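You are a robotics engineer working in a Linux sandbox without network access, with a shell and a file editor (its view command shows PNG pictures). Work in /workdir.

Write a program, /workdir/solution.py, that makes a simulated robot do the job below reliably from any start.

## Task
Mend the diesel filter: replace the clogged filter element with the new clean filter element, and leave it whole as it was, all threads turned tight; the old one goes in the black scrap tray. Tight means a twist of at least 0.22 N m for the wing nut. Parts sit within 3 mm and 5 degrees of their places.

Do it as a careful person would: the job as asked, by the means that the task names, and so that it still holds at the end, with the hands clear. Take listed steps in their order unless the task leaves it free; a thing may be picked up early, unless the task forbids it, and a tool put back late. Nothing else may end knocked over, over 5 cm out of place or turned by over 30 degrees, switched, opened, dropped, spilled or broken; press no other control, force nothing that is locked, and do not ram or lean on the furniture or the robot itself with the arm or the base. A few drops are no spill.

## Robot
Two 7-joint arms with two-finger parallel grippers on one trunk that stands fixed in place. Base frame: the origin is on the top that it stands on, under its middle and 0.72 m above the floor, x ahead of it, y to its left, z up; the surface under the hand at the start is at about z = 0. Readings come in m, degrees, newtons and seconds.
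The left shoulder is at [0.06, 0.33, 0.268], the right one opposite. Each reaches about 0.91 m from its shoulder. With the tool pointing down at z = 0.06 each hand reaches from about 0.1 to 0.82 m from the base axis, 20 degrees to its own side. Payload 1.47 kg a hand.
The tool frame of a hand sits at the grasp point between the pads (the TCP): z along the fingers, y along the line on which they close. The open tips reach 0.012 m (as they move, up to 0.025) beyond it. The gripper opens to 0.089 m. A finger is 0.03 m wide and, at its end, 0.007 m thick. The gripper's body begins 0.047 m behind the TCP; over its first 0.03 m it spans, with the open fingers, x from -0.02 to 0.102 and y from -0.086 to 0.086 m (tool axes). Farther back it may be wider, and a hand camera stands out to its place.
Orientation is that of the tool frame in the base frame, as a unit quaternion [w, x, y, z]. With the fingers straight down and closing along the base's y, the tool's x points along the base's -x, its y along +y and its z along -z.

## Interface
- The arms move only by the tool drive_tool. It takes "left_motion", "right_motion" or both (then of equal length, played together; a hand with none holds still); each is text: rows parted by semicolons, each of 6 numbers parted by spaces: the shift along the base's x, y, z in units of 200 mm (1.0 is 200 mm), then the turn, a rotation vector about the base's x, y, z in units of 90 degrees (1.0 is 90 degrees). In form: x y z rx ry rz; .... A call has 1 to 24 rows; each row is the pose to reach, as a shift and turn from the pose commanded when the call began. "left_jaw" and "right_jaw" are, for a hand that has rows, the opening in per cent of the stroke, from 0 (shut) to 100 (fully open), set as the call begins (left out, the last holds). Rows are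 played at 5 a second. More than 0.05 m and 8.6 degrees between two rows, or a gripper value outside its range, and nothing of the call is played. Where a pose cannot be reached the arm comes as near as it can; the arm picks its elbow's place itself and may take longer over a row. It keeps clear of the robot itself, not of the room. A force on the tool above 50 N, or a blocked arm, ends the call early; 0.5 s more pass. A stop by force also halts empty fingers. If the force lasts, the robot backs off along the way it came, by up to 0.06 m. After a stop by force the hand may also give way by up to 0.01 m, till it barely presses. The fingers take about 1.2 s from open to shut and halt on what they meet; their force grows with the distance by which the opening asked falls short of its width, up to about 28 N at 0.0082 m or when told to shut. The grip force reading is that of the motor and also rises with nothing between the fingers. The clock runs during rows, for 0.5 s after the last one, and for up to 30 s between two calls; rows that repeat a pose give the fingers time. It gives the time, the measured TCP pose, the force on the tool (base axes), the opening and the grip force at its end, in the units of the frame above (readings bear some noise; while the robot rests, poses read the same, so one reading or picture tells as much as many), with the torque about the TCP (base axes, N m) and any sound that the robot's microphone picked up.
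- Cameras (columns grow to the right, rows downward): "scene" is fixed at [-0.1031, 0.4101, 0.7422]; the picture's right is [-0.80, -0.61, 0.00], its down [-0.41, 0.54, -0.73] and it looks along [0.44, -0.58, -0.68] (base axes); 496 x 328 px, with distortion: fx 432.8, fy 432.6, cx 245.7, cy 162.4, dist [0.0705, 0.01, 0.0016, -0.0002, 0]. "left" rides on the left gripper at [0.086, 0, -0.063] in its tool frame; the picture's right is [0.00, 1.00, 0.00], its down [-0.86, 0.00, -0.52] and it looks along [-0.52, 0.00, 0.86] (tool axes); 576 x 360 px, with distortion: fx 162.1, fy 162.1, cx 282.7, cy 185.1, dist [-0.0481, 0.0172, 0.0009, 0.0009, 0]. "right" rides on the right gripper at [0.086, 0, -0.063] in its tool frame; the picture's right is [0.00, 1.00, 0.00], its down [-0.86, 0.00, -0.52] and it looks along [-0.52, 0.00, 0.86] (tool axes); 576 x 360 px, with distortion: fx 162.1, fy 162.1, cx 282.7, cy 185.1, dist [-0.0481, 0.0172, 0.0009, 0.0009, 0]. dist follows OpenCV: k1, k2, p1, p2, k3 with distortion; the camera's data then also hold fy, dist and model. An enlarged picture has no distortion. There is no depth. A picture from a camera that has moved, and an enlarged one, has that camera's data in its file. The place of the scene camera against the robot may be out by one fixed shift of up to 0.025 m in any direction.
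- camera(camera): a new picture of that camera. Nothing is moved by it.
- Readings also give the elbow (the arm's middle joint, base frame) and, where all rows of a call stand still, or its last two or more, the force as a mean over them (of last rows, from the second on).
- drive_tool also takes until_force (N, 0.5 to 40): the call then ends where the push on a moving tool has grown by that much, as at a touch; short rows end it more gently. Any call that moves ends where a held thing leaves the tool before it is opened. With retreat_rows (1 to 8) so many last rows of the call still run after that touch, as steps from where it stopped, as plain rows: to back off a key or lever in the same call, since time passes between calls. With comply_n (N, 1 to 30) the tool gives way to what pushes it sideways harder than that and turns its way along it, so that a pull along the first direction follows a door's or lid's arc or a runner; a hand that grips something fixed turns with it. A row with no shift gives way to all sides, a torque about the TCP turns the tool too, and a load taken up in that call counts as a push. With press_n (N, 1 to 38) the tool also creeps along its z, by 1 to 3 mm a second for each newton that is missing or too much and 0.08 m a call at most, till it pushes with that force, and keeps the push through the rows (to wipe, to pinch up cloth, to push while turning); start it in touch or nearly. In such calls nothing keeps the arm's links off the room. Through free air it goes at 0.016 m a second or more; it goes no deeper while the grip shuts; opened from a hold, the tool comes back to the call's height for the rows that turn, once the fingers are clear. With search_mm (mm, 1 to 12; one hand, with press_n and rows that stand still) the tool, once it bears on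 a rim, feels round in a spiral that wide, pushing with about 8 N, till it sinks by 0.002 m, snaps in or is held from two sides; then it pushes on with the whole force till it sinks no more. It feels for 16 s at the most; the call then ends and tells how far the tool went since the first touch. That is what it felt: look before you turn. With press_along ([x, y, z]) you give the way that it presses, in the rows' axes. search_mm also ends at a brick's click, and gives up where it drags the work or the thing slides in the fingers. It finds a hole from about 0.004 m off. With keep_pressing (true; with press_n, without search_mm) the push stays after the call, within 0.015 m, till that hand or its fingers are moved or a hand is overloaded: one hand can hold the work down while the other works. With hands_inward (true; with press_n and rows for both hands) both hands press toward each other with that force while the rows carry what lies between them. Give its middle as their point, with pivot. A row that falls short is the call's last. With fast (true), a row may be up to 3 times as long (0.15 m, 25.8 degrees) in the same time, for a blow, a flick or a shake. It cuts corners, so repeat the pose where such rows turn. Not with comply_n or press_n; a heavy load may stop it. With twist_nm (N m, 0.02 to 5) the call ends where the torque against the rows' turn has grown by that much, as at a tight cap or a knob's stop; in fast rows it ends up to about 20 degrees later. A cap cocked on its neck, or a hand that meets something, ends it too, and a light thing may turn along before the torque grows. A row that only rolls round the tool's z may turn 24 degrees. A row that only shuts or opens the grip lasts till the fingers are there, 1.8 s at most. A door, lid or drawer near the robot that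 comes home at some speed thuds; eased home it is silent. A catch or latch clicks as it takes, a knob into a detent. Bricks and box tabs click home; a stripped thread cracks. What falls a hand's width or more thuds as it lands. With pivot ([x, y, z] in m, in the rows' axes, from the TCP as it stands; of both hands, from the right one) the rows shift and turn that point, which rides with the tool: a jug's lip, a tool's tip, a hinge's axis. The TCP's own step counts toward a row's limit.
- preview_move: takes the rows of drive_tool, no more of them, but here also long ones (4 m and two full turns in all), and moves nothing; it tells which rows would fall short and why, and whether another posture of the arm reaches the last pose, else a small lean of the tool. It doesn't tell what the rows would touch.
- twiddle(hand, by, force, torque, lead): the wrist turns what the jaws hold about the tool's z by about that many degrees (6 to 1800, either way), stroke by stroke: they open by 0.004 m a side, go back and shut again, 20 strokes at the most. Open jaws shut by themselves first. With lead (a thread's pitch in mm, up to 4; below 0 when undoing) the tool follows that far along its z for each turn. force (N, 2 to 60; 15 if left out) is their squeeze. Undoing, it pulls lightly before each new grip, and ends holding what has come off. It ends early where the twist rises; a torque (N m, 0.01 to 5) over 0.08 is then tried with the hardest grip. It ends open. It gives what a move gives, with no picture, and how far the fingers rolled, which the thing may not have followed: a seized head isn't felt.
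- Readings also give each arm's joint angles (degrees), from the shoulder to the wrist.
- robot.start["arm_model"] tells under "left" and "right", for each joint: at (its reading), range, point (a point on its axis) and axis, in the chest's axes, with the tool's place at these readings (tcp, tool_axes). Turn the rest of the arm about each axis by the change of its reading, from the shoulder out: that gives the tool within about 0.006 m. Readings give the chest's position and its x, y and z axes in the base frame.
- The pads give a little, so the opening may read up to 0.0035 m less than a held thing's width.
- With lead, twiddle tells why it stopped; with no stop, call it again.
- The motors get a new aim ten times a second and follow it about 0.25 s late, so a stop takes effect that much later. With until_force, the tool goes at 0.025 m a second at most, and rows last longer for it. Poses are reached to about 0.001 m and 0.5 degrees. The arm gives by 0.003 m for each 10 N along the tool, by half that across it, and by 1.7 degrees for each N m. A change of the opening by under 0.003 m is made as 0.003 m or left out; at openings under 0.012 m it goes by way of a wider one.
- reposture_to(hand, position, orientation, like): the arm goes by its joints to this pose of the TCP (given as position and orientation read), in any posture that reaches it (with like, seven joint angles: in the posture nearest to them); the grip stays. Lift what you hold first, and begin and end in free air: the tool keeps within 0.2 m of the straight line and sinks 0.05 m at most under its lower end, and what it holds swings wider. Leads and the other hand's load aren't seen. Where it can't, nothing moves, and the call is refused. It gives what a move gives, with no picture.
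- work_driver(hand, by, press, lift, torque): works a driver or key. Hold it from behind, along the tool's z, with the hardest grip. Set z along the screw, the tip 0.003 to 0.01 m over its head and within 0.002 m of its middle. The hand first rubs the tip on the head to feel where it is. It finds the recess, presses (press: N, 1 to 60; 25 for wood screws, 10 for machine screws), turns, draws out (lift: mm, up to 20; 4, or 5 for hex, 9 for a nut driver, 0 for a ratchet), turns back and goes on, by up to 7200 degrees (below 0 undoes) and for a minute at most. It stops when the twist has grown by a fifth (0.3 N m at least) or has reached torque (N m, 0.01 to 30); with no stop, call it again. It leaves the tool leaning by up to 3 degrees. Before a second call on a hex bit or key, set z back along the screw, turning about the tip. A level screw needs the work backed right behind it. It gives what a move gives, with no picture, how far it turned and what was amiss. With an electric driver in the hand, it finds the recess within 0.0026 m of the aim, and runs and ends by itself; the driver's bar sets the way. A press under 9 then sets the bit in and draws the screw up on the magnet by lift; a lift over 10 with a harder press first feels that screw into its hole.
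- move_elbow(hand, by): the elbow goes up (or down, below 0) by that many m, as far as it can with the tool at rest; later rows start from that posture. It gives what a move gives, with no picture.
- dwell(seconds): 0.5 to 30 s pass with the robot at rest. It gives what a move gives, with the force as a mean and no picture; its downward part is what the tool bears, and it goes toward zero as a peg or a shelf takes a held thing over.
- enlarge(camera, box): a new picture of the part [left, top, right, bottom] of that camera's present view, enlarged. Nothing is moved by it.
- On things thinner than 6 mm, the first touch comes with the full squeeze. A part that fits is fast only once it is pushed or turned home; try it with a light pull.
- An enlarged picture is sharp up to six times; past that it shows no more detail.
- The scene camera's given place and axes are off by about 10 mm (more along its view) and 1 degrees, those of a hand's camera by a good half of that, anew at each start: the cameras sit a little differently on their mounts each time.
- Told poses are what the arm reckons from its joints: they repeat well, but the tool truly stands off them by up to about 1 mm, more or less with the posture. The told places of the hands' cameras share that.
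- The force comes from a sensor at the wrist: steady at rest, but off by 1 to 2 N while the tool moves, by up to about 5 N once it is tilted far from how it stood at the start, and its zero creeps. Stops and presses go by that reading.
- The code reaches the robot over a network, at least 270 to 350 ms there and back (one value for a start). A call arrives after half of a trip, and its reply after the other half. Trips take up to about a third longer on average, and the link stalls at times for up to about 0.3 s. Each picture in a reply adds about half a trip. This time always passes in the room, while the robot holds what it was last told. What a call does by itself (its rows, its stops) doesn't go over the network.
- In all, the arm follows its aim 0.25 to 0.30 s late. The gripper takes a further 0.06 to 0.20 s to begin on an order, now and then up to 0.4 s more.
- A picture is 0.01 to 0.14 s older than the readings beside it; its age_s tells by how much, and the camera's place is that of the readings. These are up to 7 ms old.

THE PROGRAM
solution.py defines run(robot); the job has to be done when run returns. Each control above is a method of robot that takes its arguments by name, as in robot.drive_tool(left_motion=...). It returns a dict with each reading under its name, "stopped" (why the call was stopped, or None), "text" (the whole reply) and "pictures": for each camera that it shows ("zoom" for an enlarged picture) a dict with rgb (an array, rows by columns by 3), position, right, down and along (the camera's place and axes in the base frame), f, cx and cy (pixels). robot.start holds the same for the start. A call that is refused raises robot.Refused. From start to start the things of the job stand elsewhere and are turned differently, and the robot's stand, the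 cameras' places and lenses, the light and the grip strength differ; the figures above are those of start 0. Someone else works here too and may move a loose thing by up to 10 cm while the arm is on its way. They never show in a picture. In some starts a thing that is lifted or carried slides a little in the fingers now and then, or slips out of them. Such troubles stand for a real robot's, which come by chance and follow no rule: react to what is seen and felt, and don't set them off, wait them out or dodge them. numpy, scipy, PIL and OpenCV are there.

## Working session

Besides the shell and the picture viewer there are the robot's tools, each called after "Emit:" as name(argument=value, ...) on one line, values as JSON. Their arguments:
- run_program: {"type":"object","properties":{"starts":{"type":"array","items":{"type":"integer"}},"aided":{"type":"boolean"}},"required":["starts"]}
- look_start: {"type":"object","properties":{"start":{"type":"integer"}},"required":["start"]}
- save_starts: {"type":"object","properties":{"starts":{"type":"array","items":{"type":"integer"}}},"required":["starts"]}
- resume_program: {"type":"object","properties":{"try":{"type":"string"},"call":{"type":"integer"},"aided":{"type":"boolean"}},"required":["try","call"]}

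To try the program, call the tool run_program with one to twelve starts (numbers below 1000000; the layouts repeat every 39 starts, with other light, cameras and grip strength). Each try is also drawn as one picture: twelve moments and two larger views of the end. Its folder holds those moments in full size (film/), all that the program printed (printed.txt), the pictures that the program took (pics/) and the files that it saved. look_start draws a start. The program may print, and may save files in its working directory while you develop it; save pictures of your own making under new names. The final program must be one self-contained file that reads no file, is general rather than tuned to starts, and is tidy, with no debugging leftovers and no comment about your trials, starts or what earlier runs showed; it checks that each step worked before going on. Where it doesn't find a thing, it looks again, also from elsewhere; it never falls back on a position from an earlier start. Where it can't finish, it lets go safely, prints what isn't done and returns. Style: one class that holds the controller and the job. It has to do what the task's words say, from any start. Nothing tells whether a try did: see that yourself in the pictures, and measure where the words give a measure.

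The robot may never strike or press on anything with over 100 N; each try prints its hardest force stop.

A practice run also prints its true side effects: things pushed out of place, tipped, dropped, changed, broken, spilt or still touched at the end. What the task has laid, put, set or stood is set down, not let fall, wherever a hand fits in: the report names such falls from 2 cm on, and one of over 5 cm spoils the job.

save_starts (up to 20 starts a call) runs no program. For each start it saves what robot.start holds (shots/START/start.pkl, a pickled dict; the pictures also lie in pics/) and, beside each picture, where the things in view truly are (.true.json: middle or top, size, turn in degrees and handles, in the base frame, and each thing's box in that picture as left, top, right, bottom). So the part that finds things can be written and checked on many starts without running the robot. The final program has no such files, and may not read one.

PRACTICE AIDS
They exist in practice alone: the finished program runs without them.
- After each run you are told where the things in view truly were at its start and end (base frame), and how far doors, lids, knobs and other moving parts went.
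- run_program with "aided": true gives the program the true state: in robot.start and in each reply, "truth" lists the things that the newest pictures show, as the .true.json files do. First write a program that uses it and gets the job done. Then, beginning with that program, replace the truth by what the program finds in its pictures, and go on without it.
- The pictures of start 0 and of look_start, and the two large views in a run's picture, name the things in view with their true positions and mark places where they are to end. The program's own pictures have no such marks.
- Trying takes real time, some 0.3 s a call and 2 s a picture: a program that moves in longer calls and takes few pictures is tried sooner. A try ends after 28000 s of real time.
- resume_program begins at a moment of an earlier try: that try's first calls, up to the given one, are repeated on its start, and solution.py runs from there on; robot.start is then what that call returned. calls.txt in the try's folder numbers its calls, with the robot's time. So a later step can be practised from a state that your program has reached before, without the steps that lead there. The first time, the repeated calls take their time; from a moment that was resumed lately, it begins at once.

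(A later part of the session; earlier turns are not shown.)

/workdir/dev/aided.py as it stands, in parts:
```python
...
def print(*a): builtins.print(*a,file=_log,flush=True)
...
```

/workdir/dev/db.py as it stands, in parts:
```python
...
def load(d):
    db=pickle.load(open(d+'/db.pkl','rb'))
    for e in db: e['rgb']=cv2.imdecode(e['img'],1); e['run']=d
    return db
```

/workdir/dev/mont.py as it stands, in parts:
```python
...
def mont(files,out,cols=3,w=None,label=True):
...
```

```bash
cd /workdir && cat dev/db.py dev/ortho.py dev/mont.py dev/layouts.py dev/last.sh; ls shots/0 shots/0/pics; cat shots/0/pics/*scene*.true.json | head -120
```

```text
import pickle,glob,cv2,numpy as np
def load(d):
    db=pickle.load(open(d+'/db.pkl','rb'))
    for e in db: e['rgb']=cv2.imdecode(e['img'],1); e['run']=d
    return db
import pickle,json,numpy as np,cv2
def project(pic,P):
    v=(P-pic['position'])@np.array([pic['right'],pic['down'],pic['along']]).T
    z=np.maximum(v[...,2],1e-4); x=v[...,0]/z; y=v[...,1]/z
    r2=x*x+y*y
    if 'dist' in pic:
        k1,k2,p1,p2,k3=pic['dist']; g=1+k1*r2+k2*r2*r2
        x,y=x*g+2*p1*x*y+p2*(r2+2*x*x),y*g+p1*(r2+2*y*y)+2*p2*x*y
    return np.stack([pic['cx']+pic['f']*x,pic['cy']+pic.get('fy',pic['f'])*y],-1)
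if __name__=='__main__':
    X,Y=np.meshgrid(np.arange(1.1,-0.4,-0.006),np.arange(0.9,-1.0,-0.006),indexing='ij'); P=np.stack([X,Y,0*X],-1)
    out=[]
    for s in (1,9,13,14,19,23,27,28,29,32,36,16):
        st=pickle.load(open(f'shots/{s}/start.pkl','rb')); ims=[]
        for c in('left','right'):
            uv=project(st['pictures'][c],P).astype(np.float32); ims.append(cv2.remap(st['pictures'][c]['rgb'],uv[...,0],uv[...,1],cv2.INTER_LINEAR))
        g=[i[...,1]/(i.sum(-1)+30.) for i in ims]; o=np.where((g[0]>g[1])[...,None],ims[0],ims[1])[...,::-1].copy()
        for x,y in((0,0),(0.06,0.33),(0.06,-0.33)): cv2.circle(o,(int((0.9-y)/0.006),int((1.1-x)/0.006)),10,(0,0,255),1)
        cv2.putText(o,str(s),(5,20),0,0.7,(0,255,255),2); out.append(o)
    cv2.imwrite('dev/m.png',np.vstack([np.hstack(out[i:i+4]) for i in(0,4,8)]))
import sys,cv2,numpy as np
def mont(files,out,cols=3,w=None,label=True):
    ims=[cv2.imread(f) if isinstance(f,str) else f for f in files]
    if w: ims=[cv2.resize(i,(w,int(i.shape[0]*w/i.shape[1])),interpolation=cv2.INTER_AREA if w<i.shape[1] else cv2.INTER_CUBIC) for i in ims]
    H=max(i.shape[0] for i in ims);W=max(i.shape[1] for i in ims)
    rows=(len(ims)+cols-1)//cols
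    o=np.zeros((rows*H,cols*W,3),np.uint8)
    for k,i in enumerate(ims):
        y,x=k//cols*H,k%cols*W
        o[y:y+i.shape[0],x:x+i.shape[1]]=i
        if label and isinstance(files[k],str): cv2.putText(o,files[k].split('/')[-1][:-4]+' '+files[k].split('/')[1][-10:],(x+3,y+13),0,0.45,(0,255,255),1)
    cv2.imwrite(out,o)
if __name__=='__main__':
    mont(sys.argv[4:],sys.argv[1],int(sys.argv[2]),int(sys.argv[3]) or None)
import json,pickle,numpy as np,cv2
for s in range(39):
    th={}
    for c in ('scene','left','right'):
        for t in json.load(open(f'shots/{s}/pics/000_{c}.true.json'))['things']:
            th[t['name']]=t
    st=pickle.load(open(f'shots/{s}/start.pkl','rb'))
    def f(n):
        t=th.get(n)
        return 'none' if t is None else '%.3f %.3f %.3f y%4d'%(*t['centre'],t['yaw'])
    print(s,'| bowl',f('filter bowl'),'| nut',f('wing nut')[-11:],'| new',f('clean filter element'),'| tray',f('black scrap tray'),'| leaf',f('leaflet'), [n for n in th if n not in ('filter bowl','wing nut','clean filter element','black scrap tray','leaflet','scrap','filter lid')])
for s in range(39):
    th={}
    for c in ('scene','left','right'):
        for t in json.load(open(f'shots/{s}/pics/000_{c}.true.json'))['things']:
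            th[t['name']]=t
    st=pickle.load(open(f'shots/{s}/start.pkl','rb'))
    print(s,[th[n]['size'] for n in ('filter bowl','clean filter element','black scrap tray') if n in th], st['left_position'],st['right_position'],st['pictures']['scene']['position'],st['chest position'])
ims=[cv2.imread(f'shots/{s}/pics/000_scene.png') for s in range(39)]
print(set(i.shape for i in ims))
for k in range(0,39,12):
    sub=[cv2.resize(i,(496,328)) for i in ims[k:k+12]]
    while len(sub)<12: sub.append(np.zeros_like(sub[0]))
    cv2.imwrite(f'dev/scenes{k}.png',np.vstack([np.hstack(sub[r*3:r*3+3]) for r in range(4)]))
d=$(ls -d runs/* | tail -1); cut -c1-${1:-170} $d/log.txt | sed 's/stop=None \[\]//'; tail -1 $d/calls.txt
shots/0:
pics
start.pkl

shots/0/pics:
000_left.json
000_left.png
000_left.true.json
000_right.json
000_right.png
000_right.true.json
000_scene.json
000_scene.png
000_scene.true.json
{"time_s": 0.0, "things": [{"name": "filter bowl", "centre": [0.197, 0.002, 0.076], "size": [0.176, 0.12, 0.152], "yaw": -107.0, "tilt": 0, "foot_top_z": [0.0, 0.152], "box": [201, 199, 304, 295]}, {"name": "clean filter element", "centre": [0.344, 0.205, 0.038], "size": [0.054, 0.054, 0.075], "yaw": 158.0, "tilt": 0, "foot_top_z": [0.0, 0.075], "box": [101, 246, 139, 295]}, {"name": "filter lid", "centre": [0.197, 0.002, 0.091], "size": [0.075, 0.075, 0.089], "yaw": -107.0, "tilt": 0, "foot_top_z": [0.046, 0.135], "box": [233, 201, 273, 252]}, {"name": "wing nut", "centre": [0.197, 0.002, 0.147], "size": [0.046, 0.018, 0.023], "yaw": -107.0, "tilt": 0, "foot_top_z": [0.135, 0.158], "box": [242, 193, 264, 210]}, {"name": "scrap", "top": [0.273, -0.27, 0.004], "size": [0.134, 0.124], "yaw": -109.0}, {"name": "leaflet", "centre": [0.632, -0.092, 0.133], "size": [0.42, 0.193, 0.265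], "yaw": -88.0, "tilt": 0, "foot_top_z": [0.0, 0.265], "box": [21, 4, 221, 206]}, {"name": "black scrap tray", "centre": [0.273, -0.27, 0.02], "size": [0.14, 0.13, 0.04], "yaw": -109.0, "tilt": 0, "foot_top_z": [0.0, 0.04], "box": [259, 127, 335, 188]}]}
```

View /workdir/dev/scenes0.png

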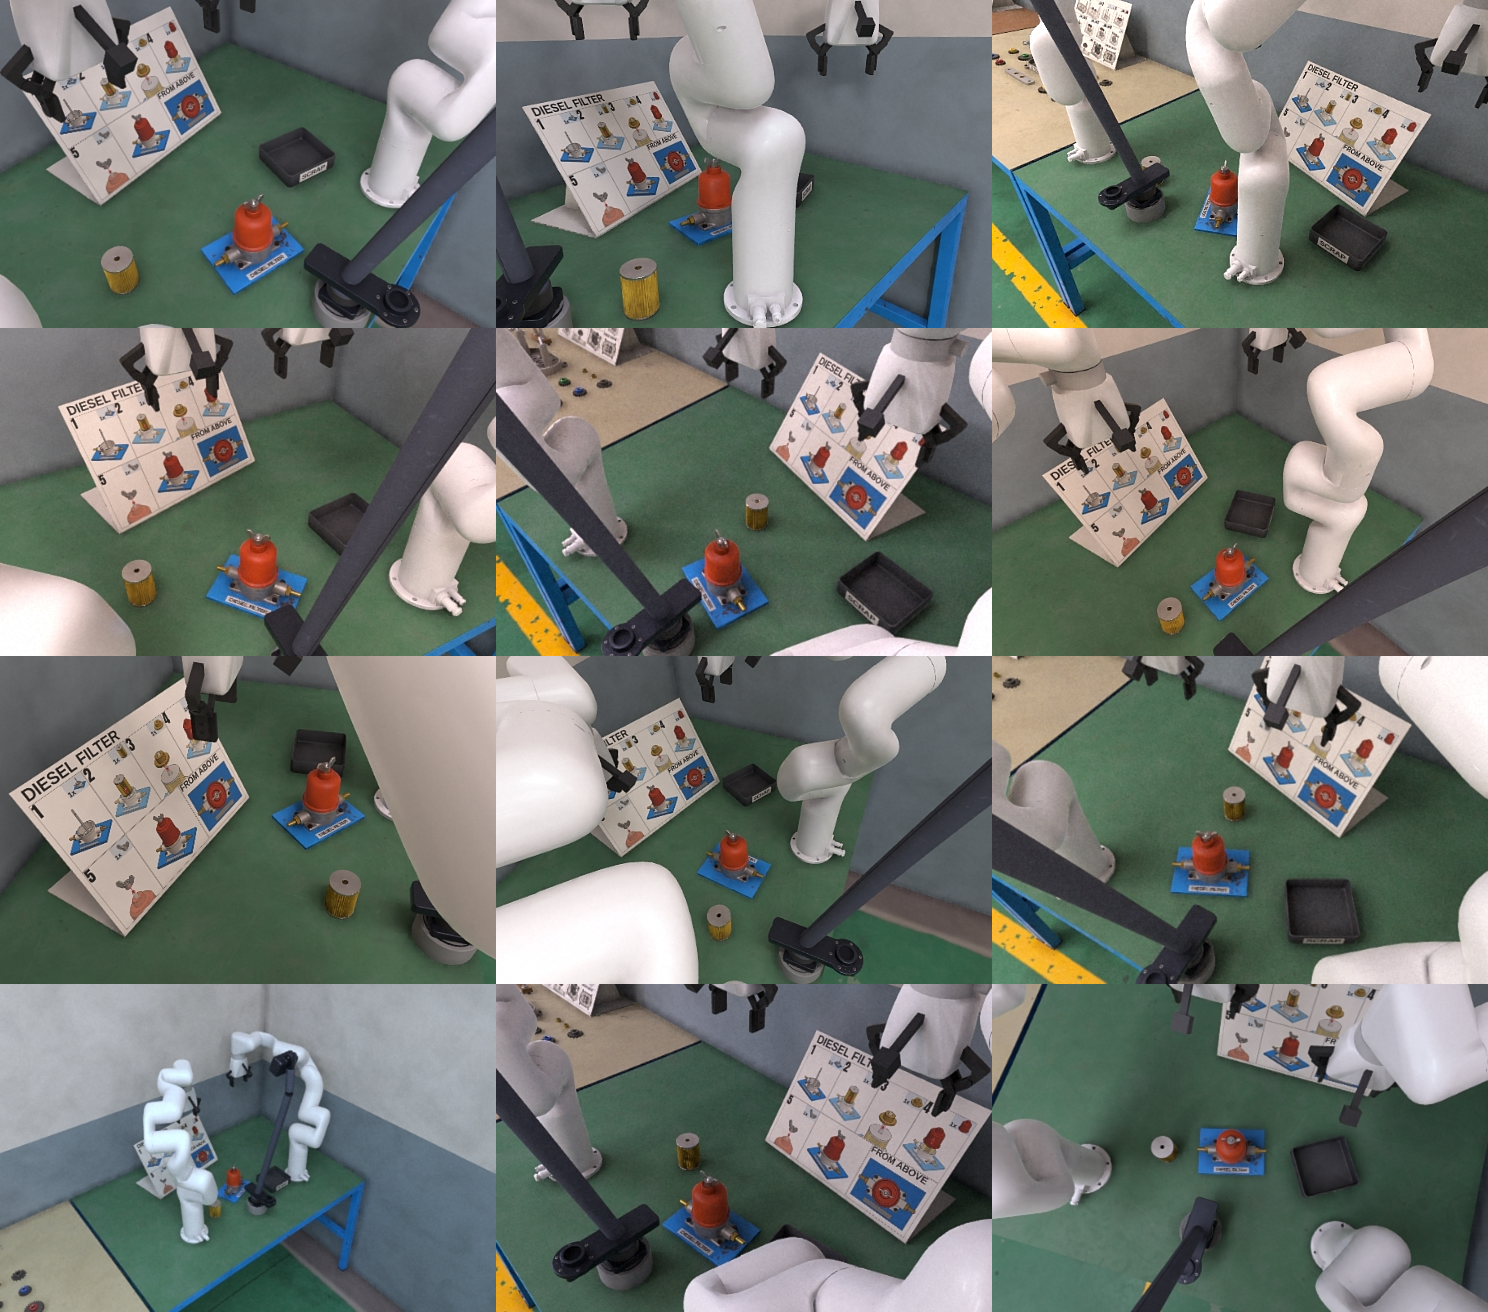

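```bash
cd /workdir && python3 dev/layouts.py 2>&1 | head -39 | cut -c1-160; python3 - <<'E'
import sys; sys.path.insert(0,'dev')
from db import load
db=load('runs/013_start1')
print([(e['tag']) for e in db])
print({k:v for k,v in db[0].items() if k not in('img','rgb','truth')})
print({k:v for k,v in db[5].items() if k not in('img','rgb','truth')})
E
```

```text
0 | bowl 0.197 0.002 0.076 y-107 | nut 0.147 y-107 | new 0.344 0.205 0.038 y 158 | tray 0.273 -0.270 0.020 y-109 | leaf 0.632 -0.092 0.133 y -88 []
1 | bowl 0.332 -0.250 0.076 y -54 | nut 0.147 y -54 | new 0.052 -0.139 0.038 y  26 | tray 0.483 -0.424 0.020 y -29 | leaf 0.511 -0.021 0.133 y -29 []
2 | bowl 0.135 -0.161 0.076 y-150 | nut 0.147 y-150 | new 0.088 0.077 0.038 y-137 | tray 0.258 -0.456 0.020 y -94 | leaf 0.512 -0.275 0.133 y-104 []
3 | bowl 0.196 -0.031 0.076 y-140 | nut 0.147 y-140 | new 0.286 0.177 0.038 y -66 | tray 0.249 -0.294 0.020 y -85 | leaf 0.623 -0.004 0.133 y -75 []
4 | bowl 0.162 0.014 0.076 y-106 | nut 0.147 y-106 | new 0.347 0.088 0.038 y -55 | tray 0.369 -0.241 0.020 y -99 | leaf 0.630 0.038 0.133 y-106 []
5 | bowl 0.196 -0.139 0.076 y -92 | nut 0.147 y -92 | new 0.215 0.030 0.038 y -29 | tray 0.319 -0.341 0.020 y -60 | leaf 0.586 -0.134 0.133 y -76 []
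6 | bowl 0.240 -0.246 0.076 y-132 | nut 0.147 y-132 | new 0.176 -0.020 0.038 y -93 | tray 0.265 -0.462 0.020 y -88 | leaf 0.559 -0.102 0.133 y-108 []
7 | bowl 0.236 -0.167 0.076 y  -5 | nut 0.147 y  -5 | new 0.196 0.006 0.038 y  75 | tray 0.325 -0.495 0.020 y-119 | leaf 0.583 -0.311 0.133 y-106 []
8 | bowl 0.195 0.075 0.076 y -64 | nut 0.147 y -64 | new 0.370 0.116 0.038 y 147 | tray 0.222 -0.180 0.020 y -60 | leaf 0.588 0.024 0.133 y-109 []
9 | bowl 0.177 0.005 0.076 y -70 | nut 0.147 y -70 | new 0.095 0.185 0.038 y -51 | tray none | leaf 0.486 0.144 0.133 y -80 []
10 | bowl 0.178 -0.041 0.076 y -82 | nut 0.147 y -82 | new 0.267 0.150 0.038 y-166 | tray 0.230 -0.233 0.020 y -80 | leaf 0.551 -0.128 0.133 y -93 []
11 | bowl 0.212 -0.012 0.076 y -74 | nut 0.147 y -74 | new 0.161 0.148 0.038 y -39 | tray 0.241 -0.246 0.020 y -59 | leaf 0.555 -0.101 0.133 y -89 []
12 | bowl 0.165 -0.179 0.076 y -35 | nut 0.147 y -35 | new 0.102 -0.019 0.038 y 140 | tray 0.329 -0.362 0.020 y -85 | leaf 0.500 -0.053 0.133 y -48 []
13 | bowl 0.229 -0.253 0.076 y -61 | nut 0.147 y -61 | new 0.347 -0.135 0.038 y -58 | tray 0.467 -0.313 0.020 y -54 | leaf 0.532 -0.014 0.133 y -25 []
14 | bowl 0.277 0.112 0.076 y-146 | nut 0.147 y-146 | new 0.187 0.334 0.038 y -49 | tray none | leaf 0.551 -0.018 0.133 y -77 []
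15 | bowl 0.171 -0.006 0.076 y-134 | nut 0.147 y-134 | new 0.335 0.150 0.038 y   2 | tray 0.254 -0.297 0.020 y -94 | leaf 0.571 0.079 0.133 y -96 []
16 | bowl 0.291 -0.255 0.076 y-135 | nut 0.147 y-135 | new 0.221 -0.080 0.038 y-107 | tray 0.236 -0.474 0.020 y -81 | leaf 0.629 -0.318 0.133 y -95 []
17 | bowl 0.148 -0.150 0.076 y-116 | nut 0.147 y-116 | new 0.302 -0.233 0.038 y  44 | tray 0.278 -0.417 0.020 y-102 | leaf 0.612 -0.118 0.133 y -81 []
18 | bowl 0.203 0.105 0.076 y-126 | nut 0.147 y-126 | new 0.224 0.304 0.038 y -35 | tray 0.174 -0.114 0.020 y -97 | leaf 0.523 -0.075 0.133 y-108 []
19 | bowl 0.252 -0.278 0.076 y -44 | nut 0.147 y -44 | new 0.269 -0.060 0.038 y-133 | tray 0.448 -0.471 0.020 y -53 | leaf 0.563 -0.041 0.133 y -65 []
20 | bowl 0.283 -0.200 0.076 y -58 | nut 0.147 y -58 | new 0.167 0.046 0.038 y-154 | tray 0.234 -0.411 0.020 y-104 | leaf 0.582 -0.097 0.133 y -76 []
21 | bowl 0.181 -0.020 0.076 y -89 | nut 0.147 y -89 | new 0.199 0.153 0.038 y 100 | tray 0.252 -0.232 0.020 y-118 | leaf 0.517 -0.095 0.133 y -73 []
22 | bowl 0.162 -0.008 0.076 y -84 | nut 0.147 y -84 | new 0.138 0.195 0.038 y 124 | tray 0.198 -0.220 0.020 y -74 | leaf 0.520 -0.039 0.133 y-111 []
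23 | bowl 0.327 -0.162 0.076 y -43 | nut 0.147 y -43 | new 0.209 -0.241 0.038 y  20 | tray 0.377 -0.480 0.020 y -17 | leaf 0.514 0.013 0.133 y -34 []
24 | bowl 0.219 0.043 0.076 y-167 | nut 0.147 y-167 | new 0.219 0.327 0.038 y-176 | tray 0.164 -0.153 0.020 y-112 | leaf 0.496 0.110 0.133 y -72 []
25 | bowl 0.224 -0.175 0.076 y -45 | nut 0.147 y -45 | new 0.147 0.006 0.038 y 156 | tray 0.235 -0.391 0.020 y-109 | leaf none []
26 | bowl 0.170 0.161 0.076 y -66 | nut 0.147 y -66 | new 0.404 0.101 0.038 y -62 | tray 0.170 -0.063 0.020 y -94 | leaf 0.657 0.098 0.133 y -93 []
27 | bowl 0.222 0.057 0.076 y-105 | nut 0.147 y-105 | new 0.215 0.264 0.038 y  47 | tray none | leaf 0.502 0.131 0.133 y -89 []
28 | bowl 0.364 -0.197 0.076 y -96 | nut 0.147 y -96 | new 0.095 -0.048 0.038 y 116 | tray 0.297 -0.403 0.020 y -45 | leaf 0.572 -0.046 0.133 y -35 []
29 | bowl 0.221 0.056 0.076 y-108 | nut 0.147 y-108 | new 0.406 0.138 0.038 y  87 | tray none | leaf 0.692 -0.115 0.133 y -89 []
30 | bowl 0.206 0.011 0.076 y -63 | nut 0.147 y -63 | new 0.045 0.125 0.038 y  -1 | tray 0.254 -0.271 0.020 y -99 | leaf 0.513 -0.068 0.133 y -75 []
31 | bowl 0.192 -0.072 0.076 y -46 | nut 0.147 y -46 | new 0.110 0.129 0.038 y  69 | tray 0.257 -0.304 0.020 y -52 | leaf 0.527 -0.154 0.133 y-106 []
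32 | bowl 0.196 0.085 0.076 y-117 | nut 0.147 y-117 | new 0.290 0.338 0.038 y-174 | tray none | leaf 0.590 -0.094 0.133 y -99 []
33 | bowl 0.187 0.046 0.076 y -85 | nut 0.147 y -85 | new 0.202 0.232 0.038 y 149 | tray 0.196 -0.168 0.020 y -50 | leaf 0.510 -0.089 0.133 y -84 []
34 | bowl 0.328 -0.187 0.076 y -22 | nut 0.147 y -22 | new 0.258 0.038 0.038 y -70 | tray 0.433 -0.387 0.020 y -63 | leaf 0.539 -0.065 0.133 y -50 []
35 | bowl 0.234 0.049 0.076 y-164 | nut 0.147 y-164 | new 0.256 0.238 0.038 y -69 | tray 0.198 -0.203 0.020 y -70 | leaf 0.568 -0.045 0.133 y-107 []
36 | bowl 0.260 -0.084 0.076 y  14 | nut 0.147 y  14 | new 0.171 0.045 0.038 y 155 | tray 0.369 -0.273 0.020 y -74 | leaf 0.563 0.142 0.133 y -45 []
37 | bowl 0.204 -0.149 0.076 y -77 | nut 0.147 y -77 | new 0.191 0.049 0.038 y  26 | tray 0.224 -0.369 0.020 y -92 | leaf 0.529 -0.156 0.133 y -91 []
38 | bowl 0.178 -0.032 0.076 y-115 | nut 0.147 y-115 | new 0.194 0.156 0.038 y -51 | tray 0.245 -0.286 0.020 y-118 | leaf 0.505 -0.030 0.133 y -87 []
['survey', 'survey', 'survey', 'scene', 'stud:cal', 'stud:cal', 'stud:cal', 'stud:cal', 'stud:cal', 'stud:cal', 'stud:nut', 'lifted:nut', 'over:nut', 'down:nut', 'table:nut', 'stud:lid', 'grip:lid', 'lifted:lid', 'over:lid', 'down:lid', 'table:lid', 'stud:cup', 'grip:cup', 'lifted:cup', 'over:cup', 'down:cup', 'table:cup', 'stud:old', 'grip:old', 'lifted:old', 'over:old', 'down:old', 'table:old', 'find:new', 'table:new', 'near:new', 'between:new', 'grip:new', 'stud:putnew', 'put:new', 'on:new', 'stud:afternew', 'find:cup', 'table:cup', 'near:cup', 'between:cup', 'grip:cup', 'stud:putcup', 'put:cup', 'on:cup', 'stud:aftercup', 'find:lid', 'table:lid', 'near:lid', 'between:lid', 'grip:lid', 'stud:putlid', 'put:lid', 'on:lid', 'stud:afterlid', 'find:nut', 'table:nut',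 'near:nut', 'between:nut', 'grip:nut', 'stud:putnut', 'put:nut', 'on:nut']
{'position': array([ 0.4159, -0.3297,  0.4823]), 'right': array([-0.001, -1.   ,  0.002]), 'down': array([-0.8555,  0.0019,  0.5178]), 'along': array([-0.5178, -0.0012, -0.8555]), 'f': 162.1, 'cx': 282.7, 'cy': 185.1, 'fy': 162.1, 'dist': array([-0.0481,  0.0172,  0.0009,  0.0009,  0.    ]), 'model': 'radial', 'age_s': 0.02, 'tag': 'survey', 'pose': (array([ 0.3297, -0.3301,  0.4202]), array([[ 9.999980e-01,  1.999996e-06, -1.999996e-03],
       [-1.999996e-06, -9.999980e-01, -1.999996e-03],
       [-1.999996e-03,  1.999996e-03, -9.999960e-01]])), 'gap': 0.0888, 'held': None, 't': 14.8, 'run': 'runs/013_start1'}
{'position': array([ 0.3662, -0.1671,  0.2822]), 'right': array([ 0.2838, -0.9589, -0.0043]), 'down': array([-0.8217, -0.2455,  0.5142]), 'along': array([-0.4942, -0.1423, -0.8577]), 'f': 407.8, 'cx': 122.0, 'cy': 278.6, 'age_s': 0.039, 'tag': 'stud:cal', 'pose': (array([ 0.2837, -0.1919,  0.2198]), array([[ 0.95856106,  0.28488499,  0.00111506],
       [ 0.284873  , -0.95854507,  0.00622274],
       [ 0.0028416 , -0.00564722, -0.99998002]])), 'gap': 0.0888, 'held': None, 't': 29.3, 'run': 'runs/013_start1'}
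```

```bash
cd /workdir && python3 - <<'E'
import sys; sys.path.insert(0,'dev')
from db import load
from mont import mont
import cv2
ims=[]
for r in ('013_start1','013_start3','013_start7','013_start32'):
    db=load('runs/'+r)
    for e in db:
        if e['tag']=='survey': ims.append(e['rgb'][...,::-1].copy())
mont(ims,'dev/m.png',3,576)
db=load('runs/013_start3')
ims=[]
for e in db[4:44]:
    im=e['rgb'][...,::-1].copy(); cv2.putText(im,e['tag'],(5,25),0,0.9,(0,255,255),2); ims.append(im)
mont(ims,'dev/s.png',5,380)
E
```

```text
(no output)
```

View /workdir/dev/m.png

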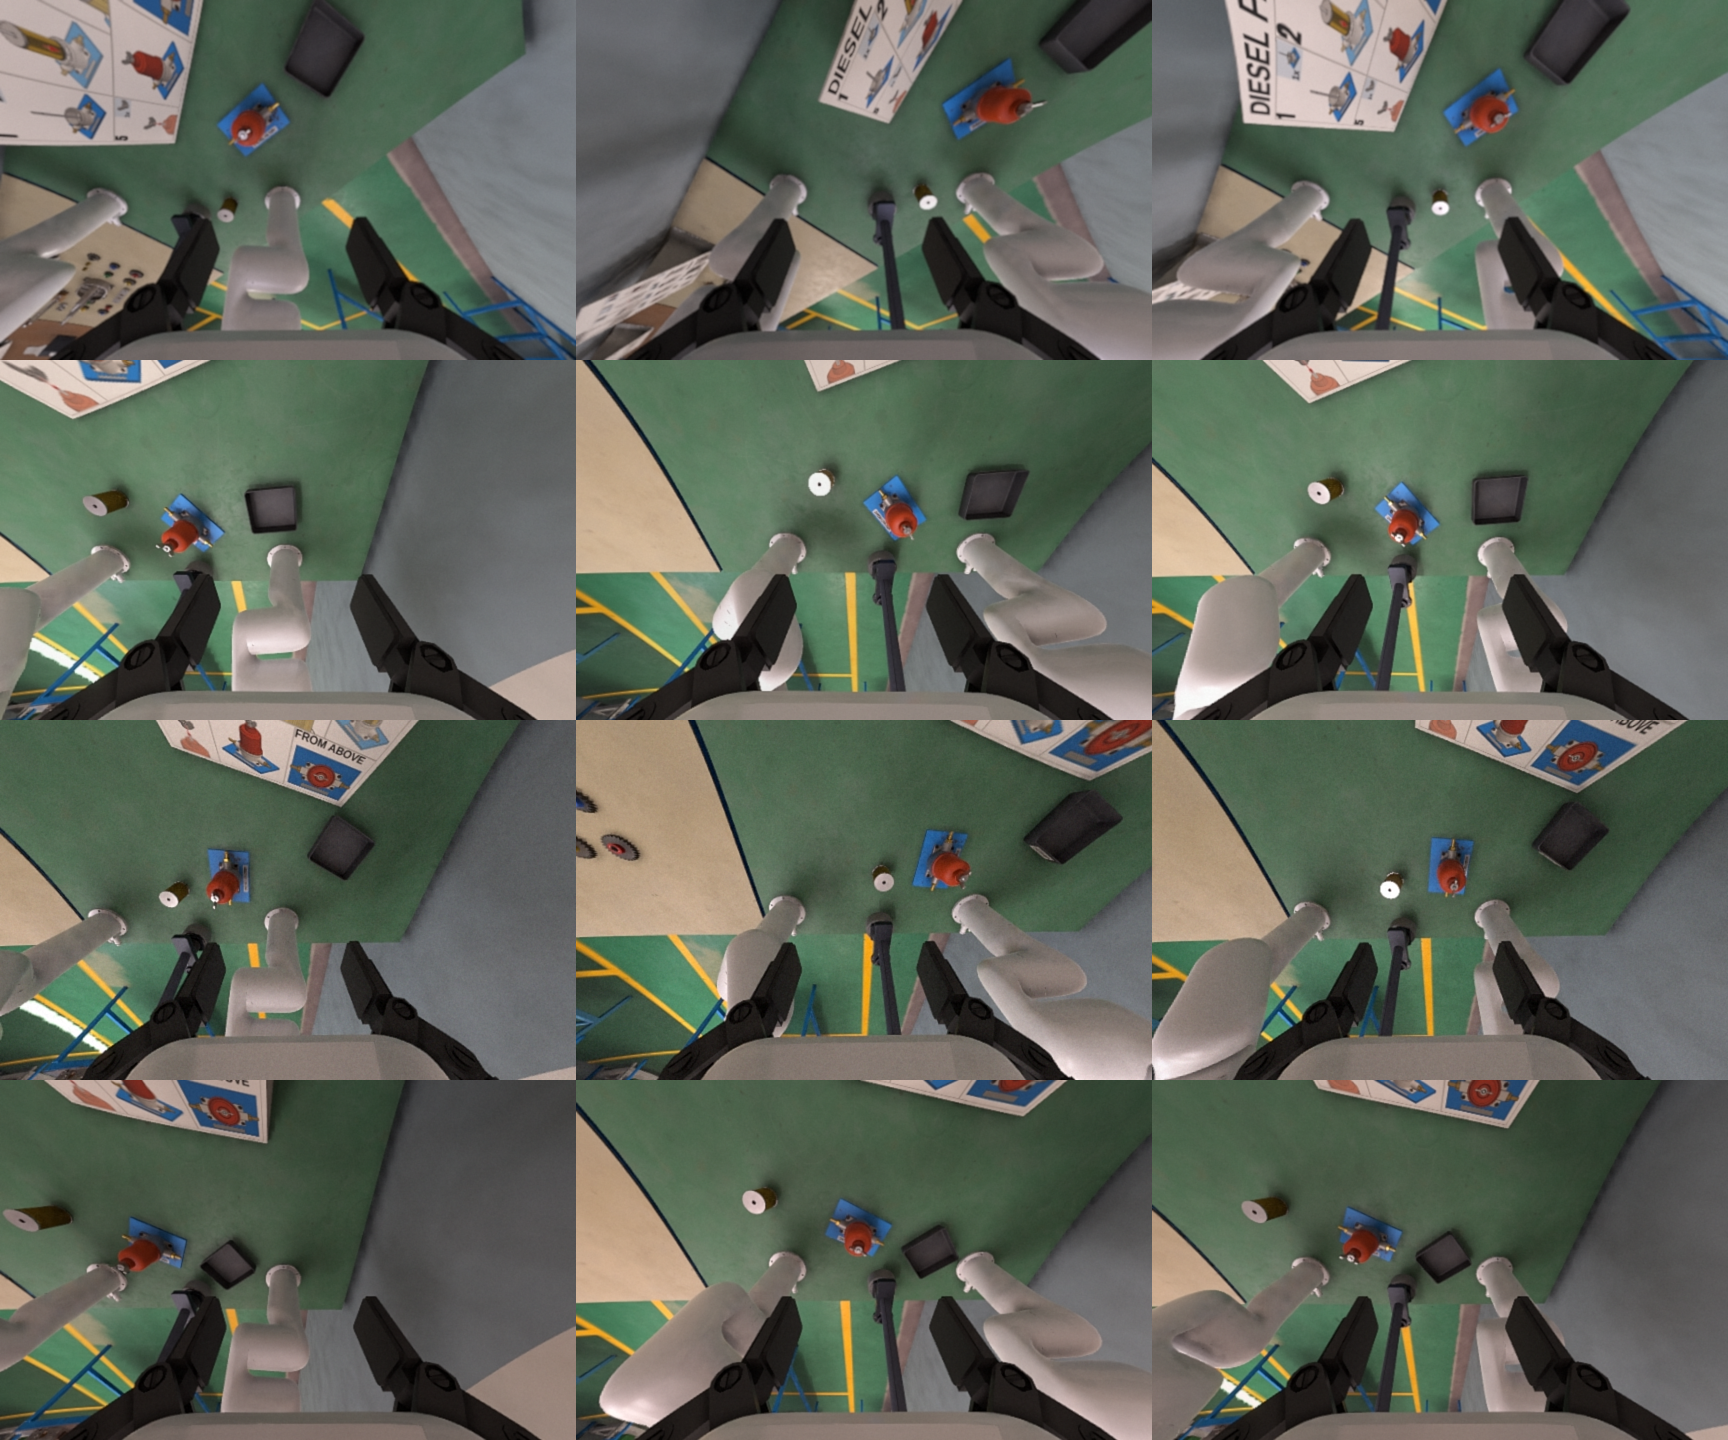

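View /workdir/dev/s.png

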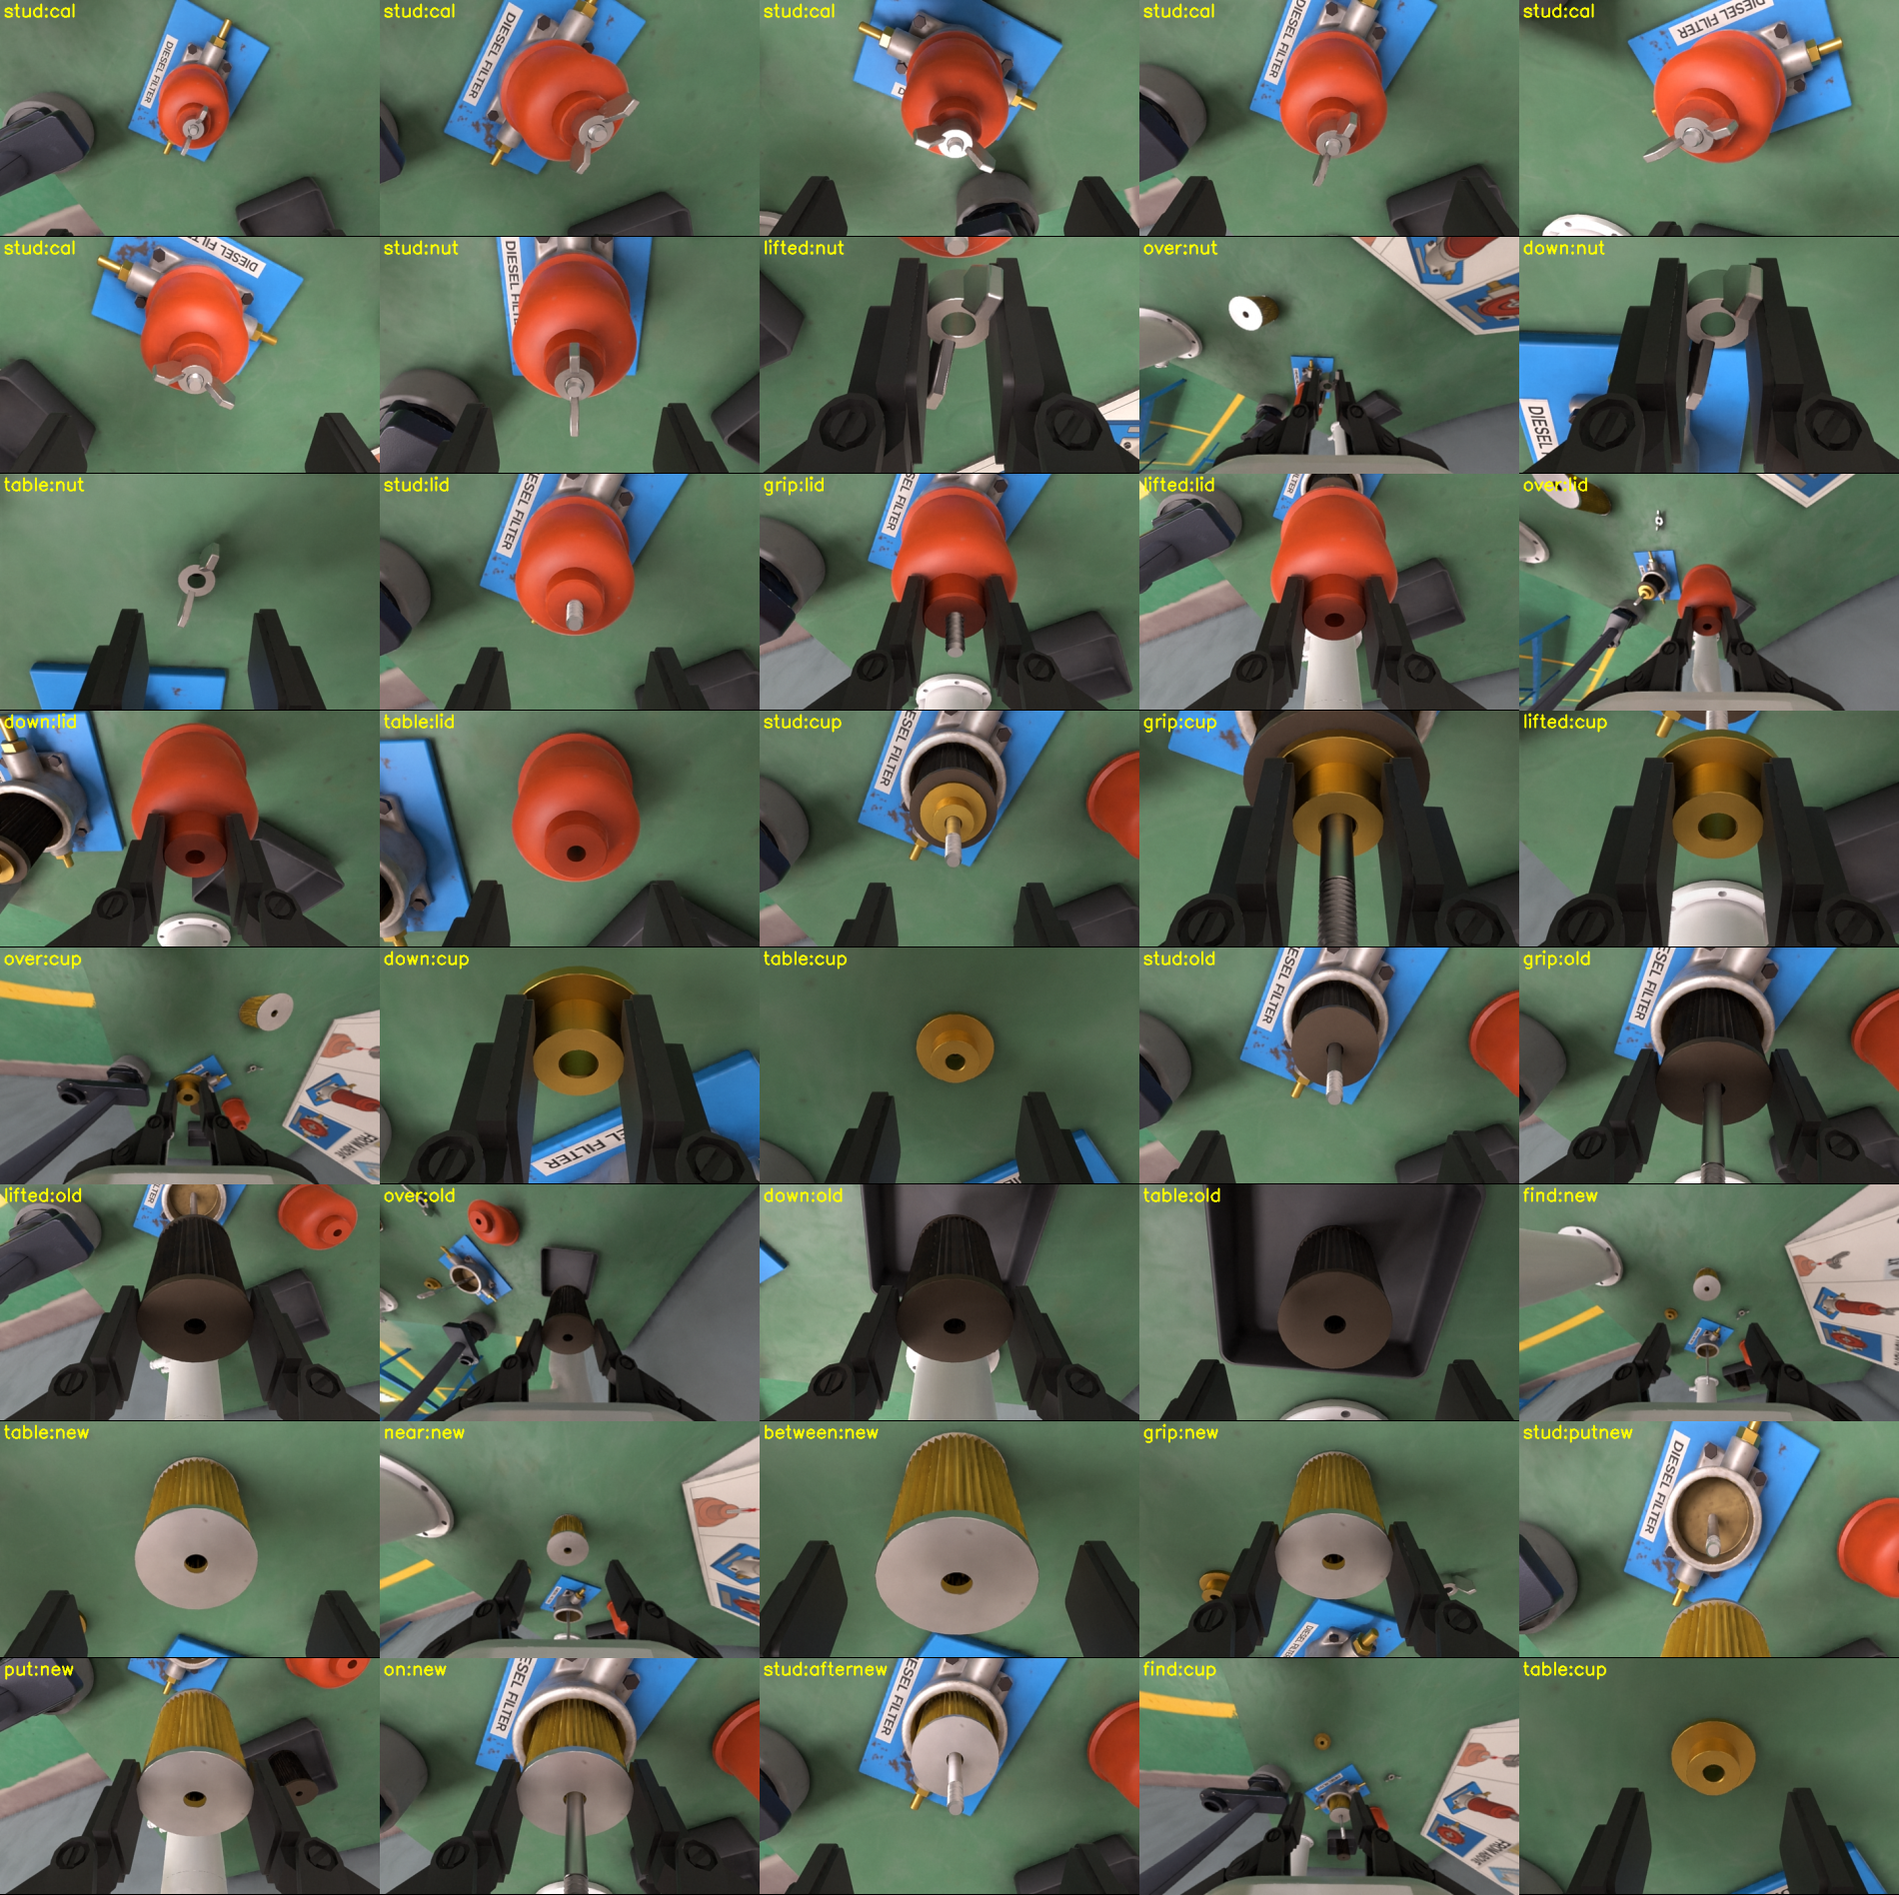

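```bash
cd /workdir && python3 - <<'E'
import sys; sys.path.insert(0,'dev')
from db import load
from mont import mont
import cv2
db=load('runs/013_start3')
sel=[db[5],db[6],db[9]]+[next(e for e in db if e['tag']==t) for t in('stud:lid','stud:putlid','stud:putnew','stud:putcup','stud:putnut','between:nut')]
ims=[e['rgb'][...,::-1].copy() for e in sel]
mont(ims,'dev/m.png',3,640)
E
tail -5 runs/013_start30/log.txt | cut -c1-250; tail -5 runs/013_start9/log.txt | cut -c1-250; python3 - <<'E'
import pickle,numpy as np
np.set_printoptions(precision=4,suppress=True)
st=pickle.load(open('/workdir/shots/0/start.pkl','rb'))
m=st['arm_model']
print(m.keys()); print(m['right']); 
E
```

```text
           ~~~~~~~~~~~~^^
Refused: row 1 steps farther than a row can; nothing moved

           ~~~~~~~~~~~~^^
Refused: row 1 steps farther than a row can; nothing moved

dict_keys(['left', 'right'])
{'at': [61.74, -24.23, -22.43, 110.66, -9.04, 91.9, -139.22], 'range': [[-175.0, 175.0], [-116.0, 118.0], [-175.0, 175.0], [-3.0, 181.0], [-175.0, 175.0], [-95.0, 178.0], [-175.0, 175.0]], 'point': [[0.06, -0.33, 0.0], [0.06, -0.33, 0.0], [0.0031, -0.4359, 0.2672], [0.0417, -0.4064, 0.2871], [0.3067, -0.1935, 0.375], [0.3067, -0.1935, 0.375], [0.3643, -0.1439, 0.278]], 'axis': [[0.0, 0.0, 1.0], [-0.8808, 0.4734, 0.0], [-0.1943, -0.3615, 0.9119], [-0.6495, 0.744, 0.1566], [0.7564, 0.6533, 0.0333], [-0.6536, 0.7568, -0.0004], [0.0003, -0.0002, -1.0]], 'slides': [False, False, False, False, False, False, False], 'tcp': [0.3643, -0.1439, 0.1282], 'tool_axes': [[-1.0, -0.0006, -0.0003], [-0.0006, 1.0, -0.0002], [0.0003, -0.0002, -1.0]]}
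```

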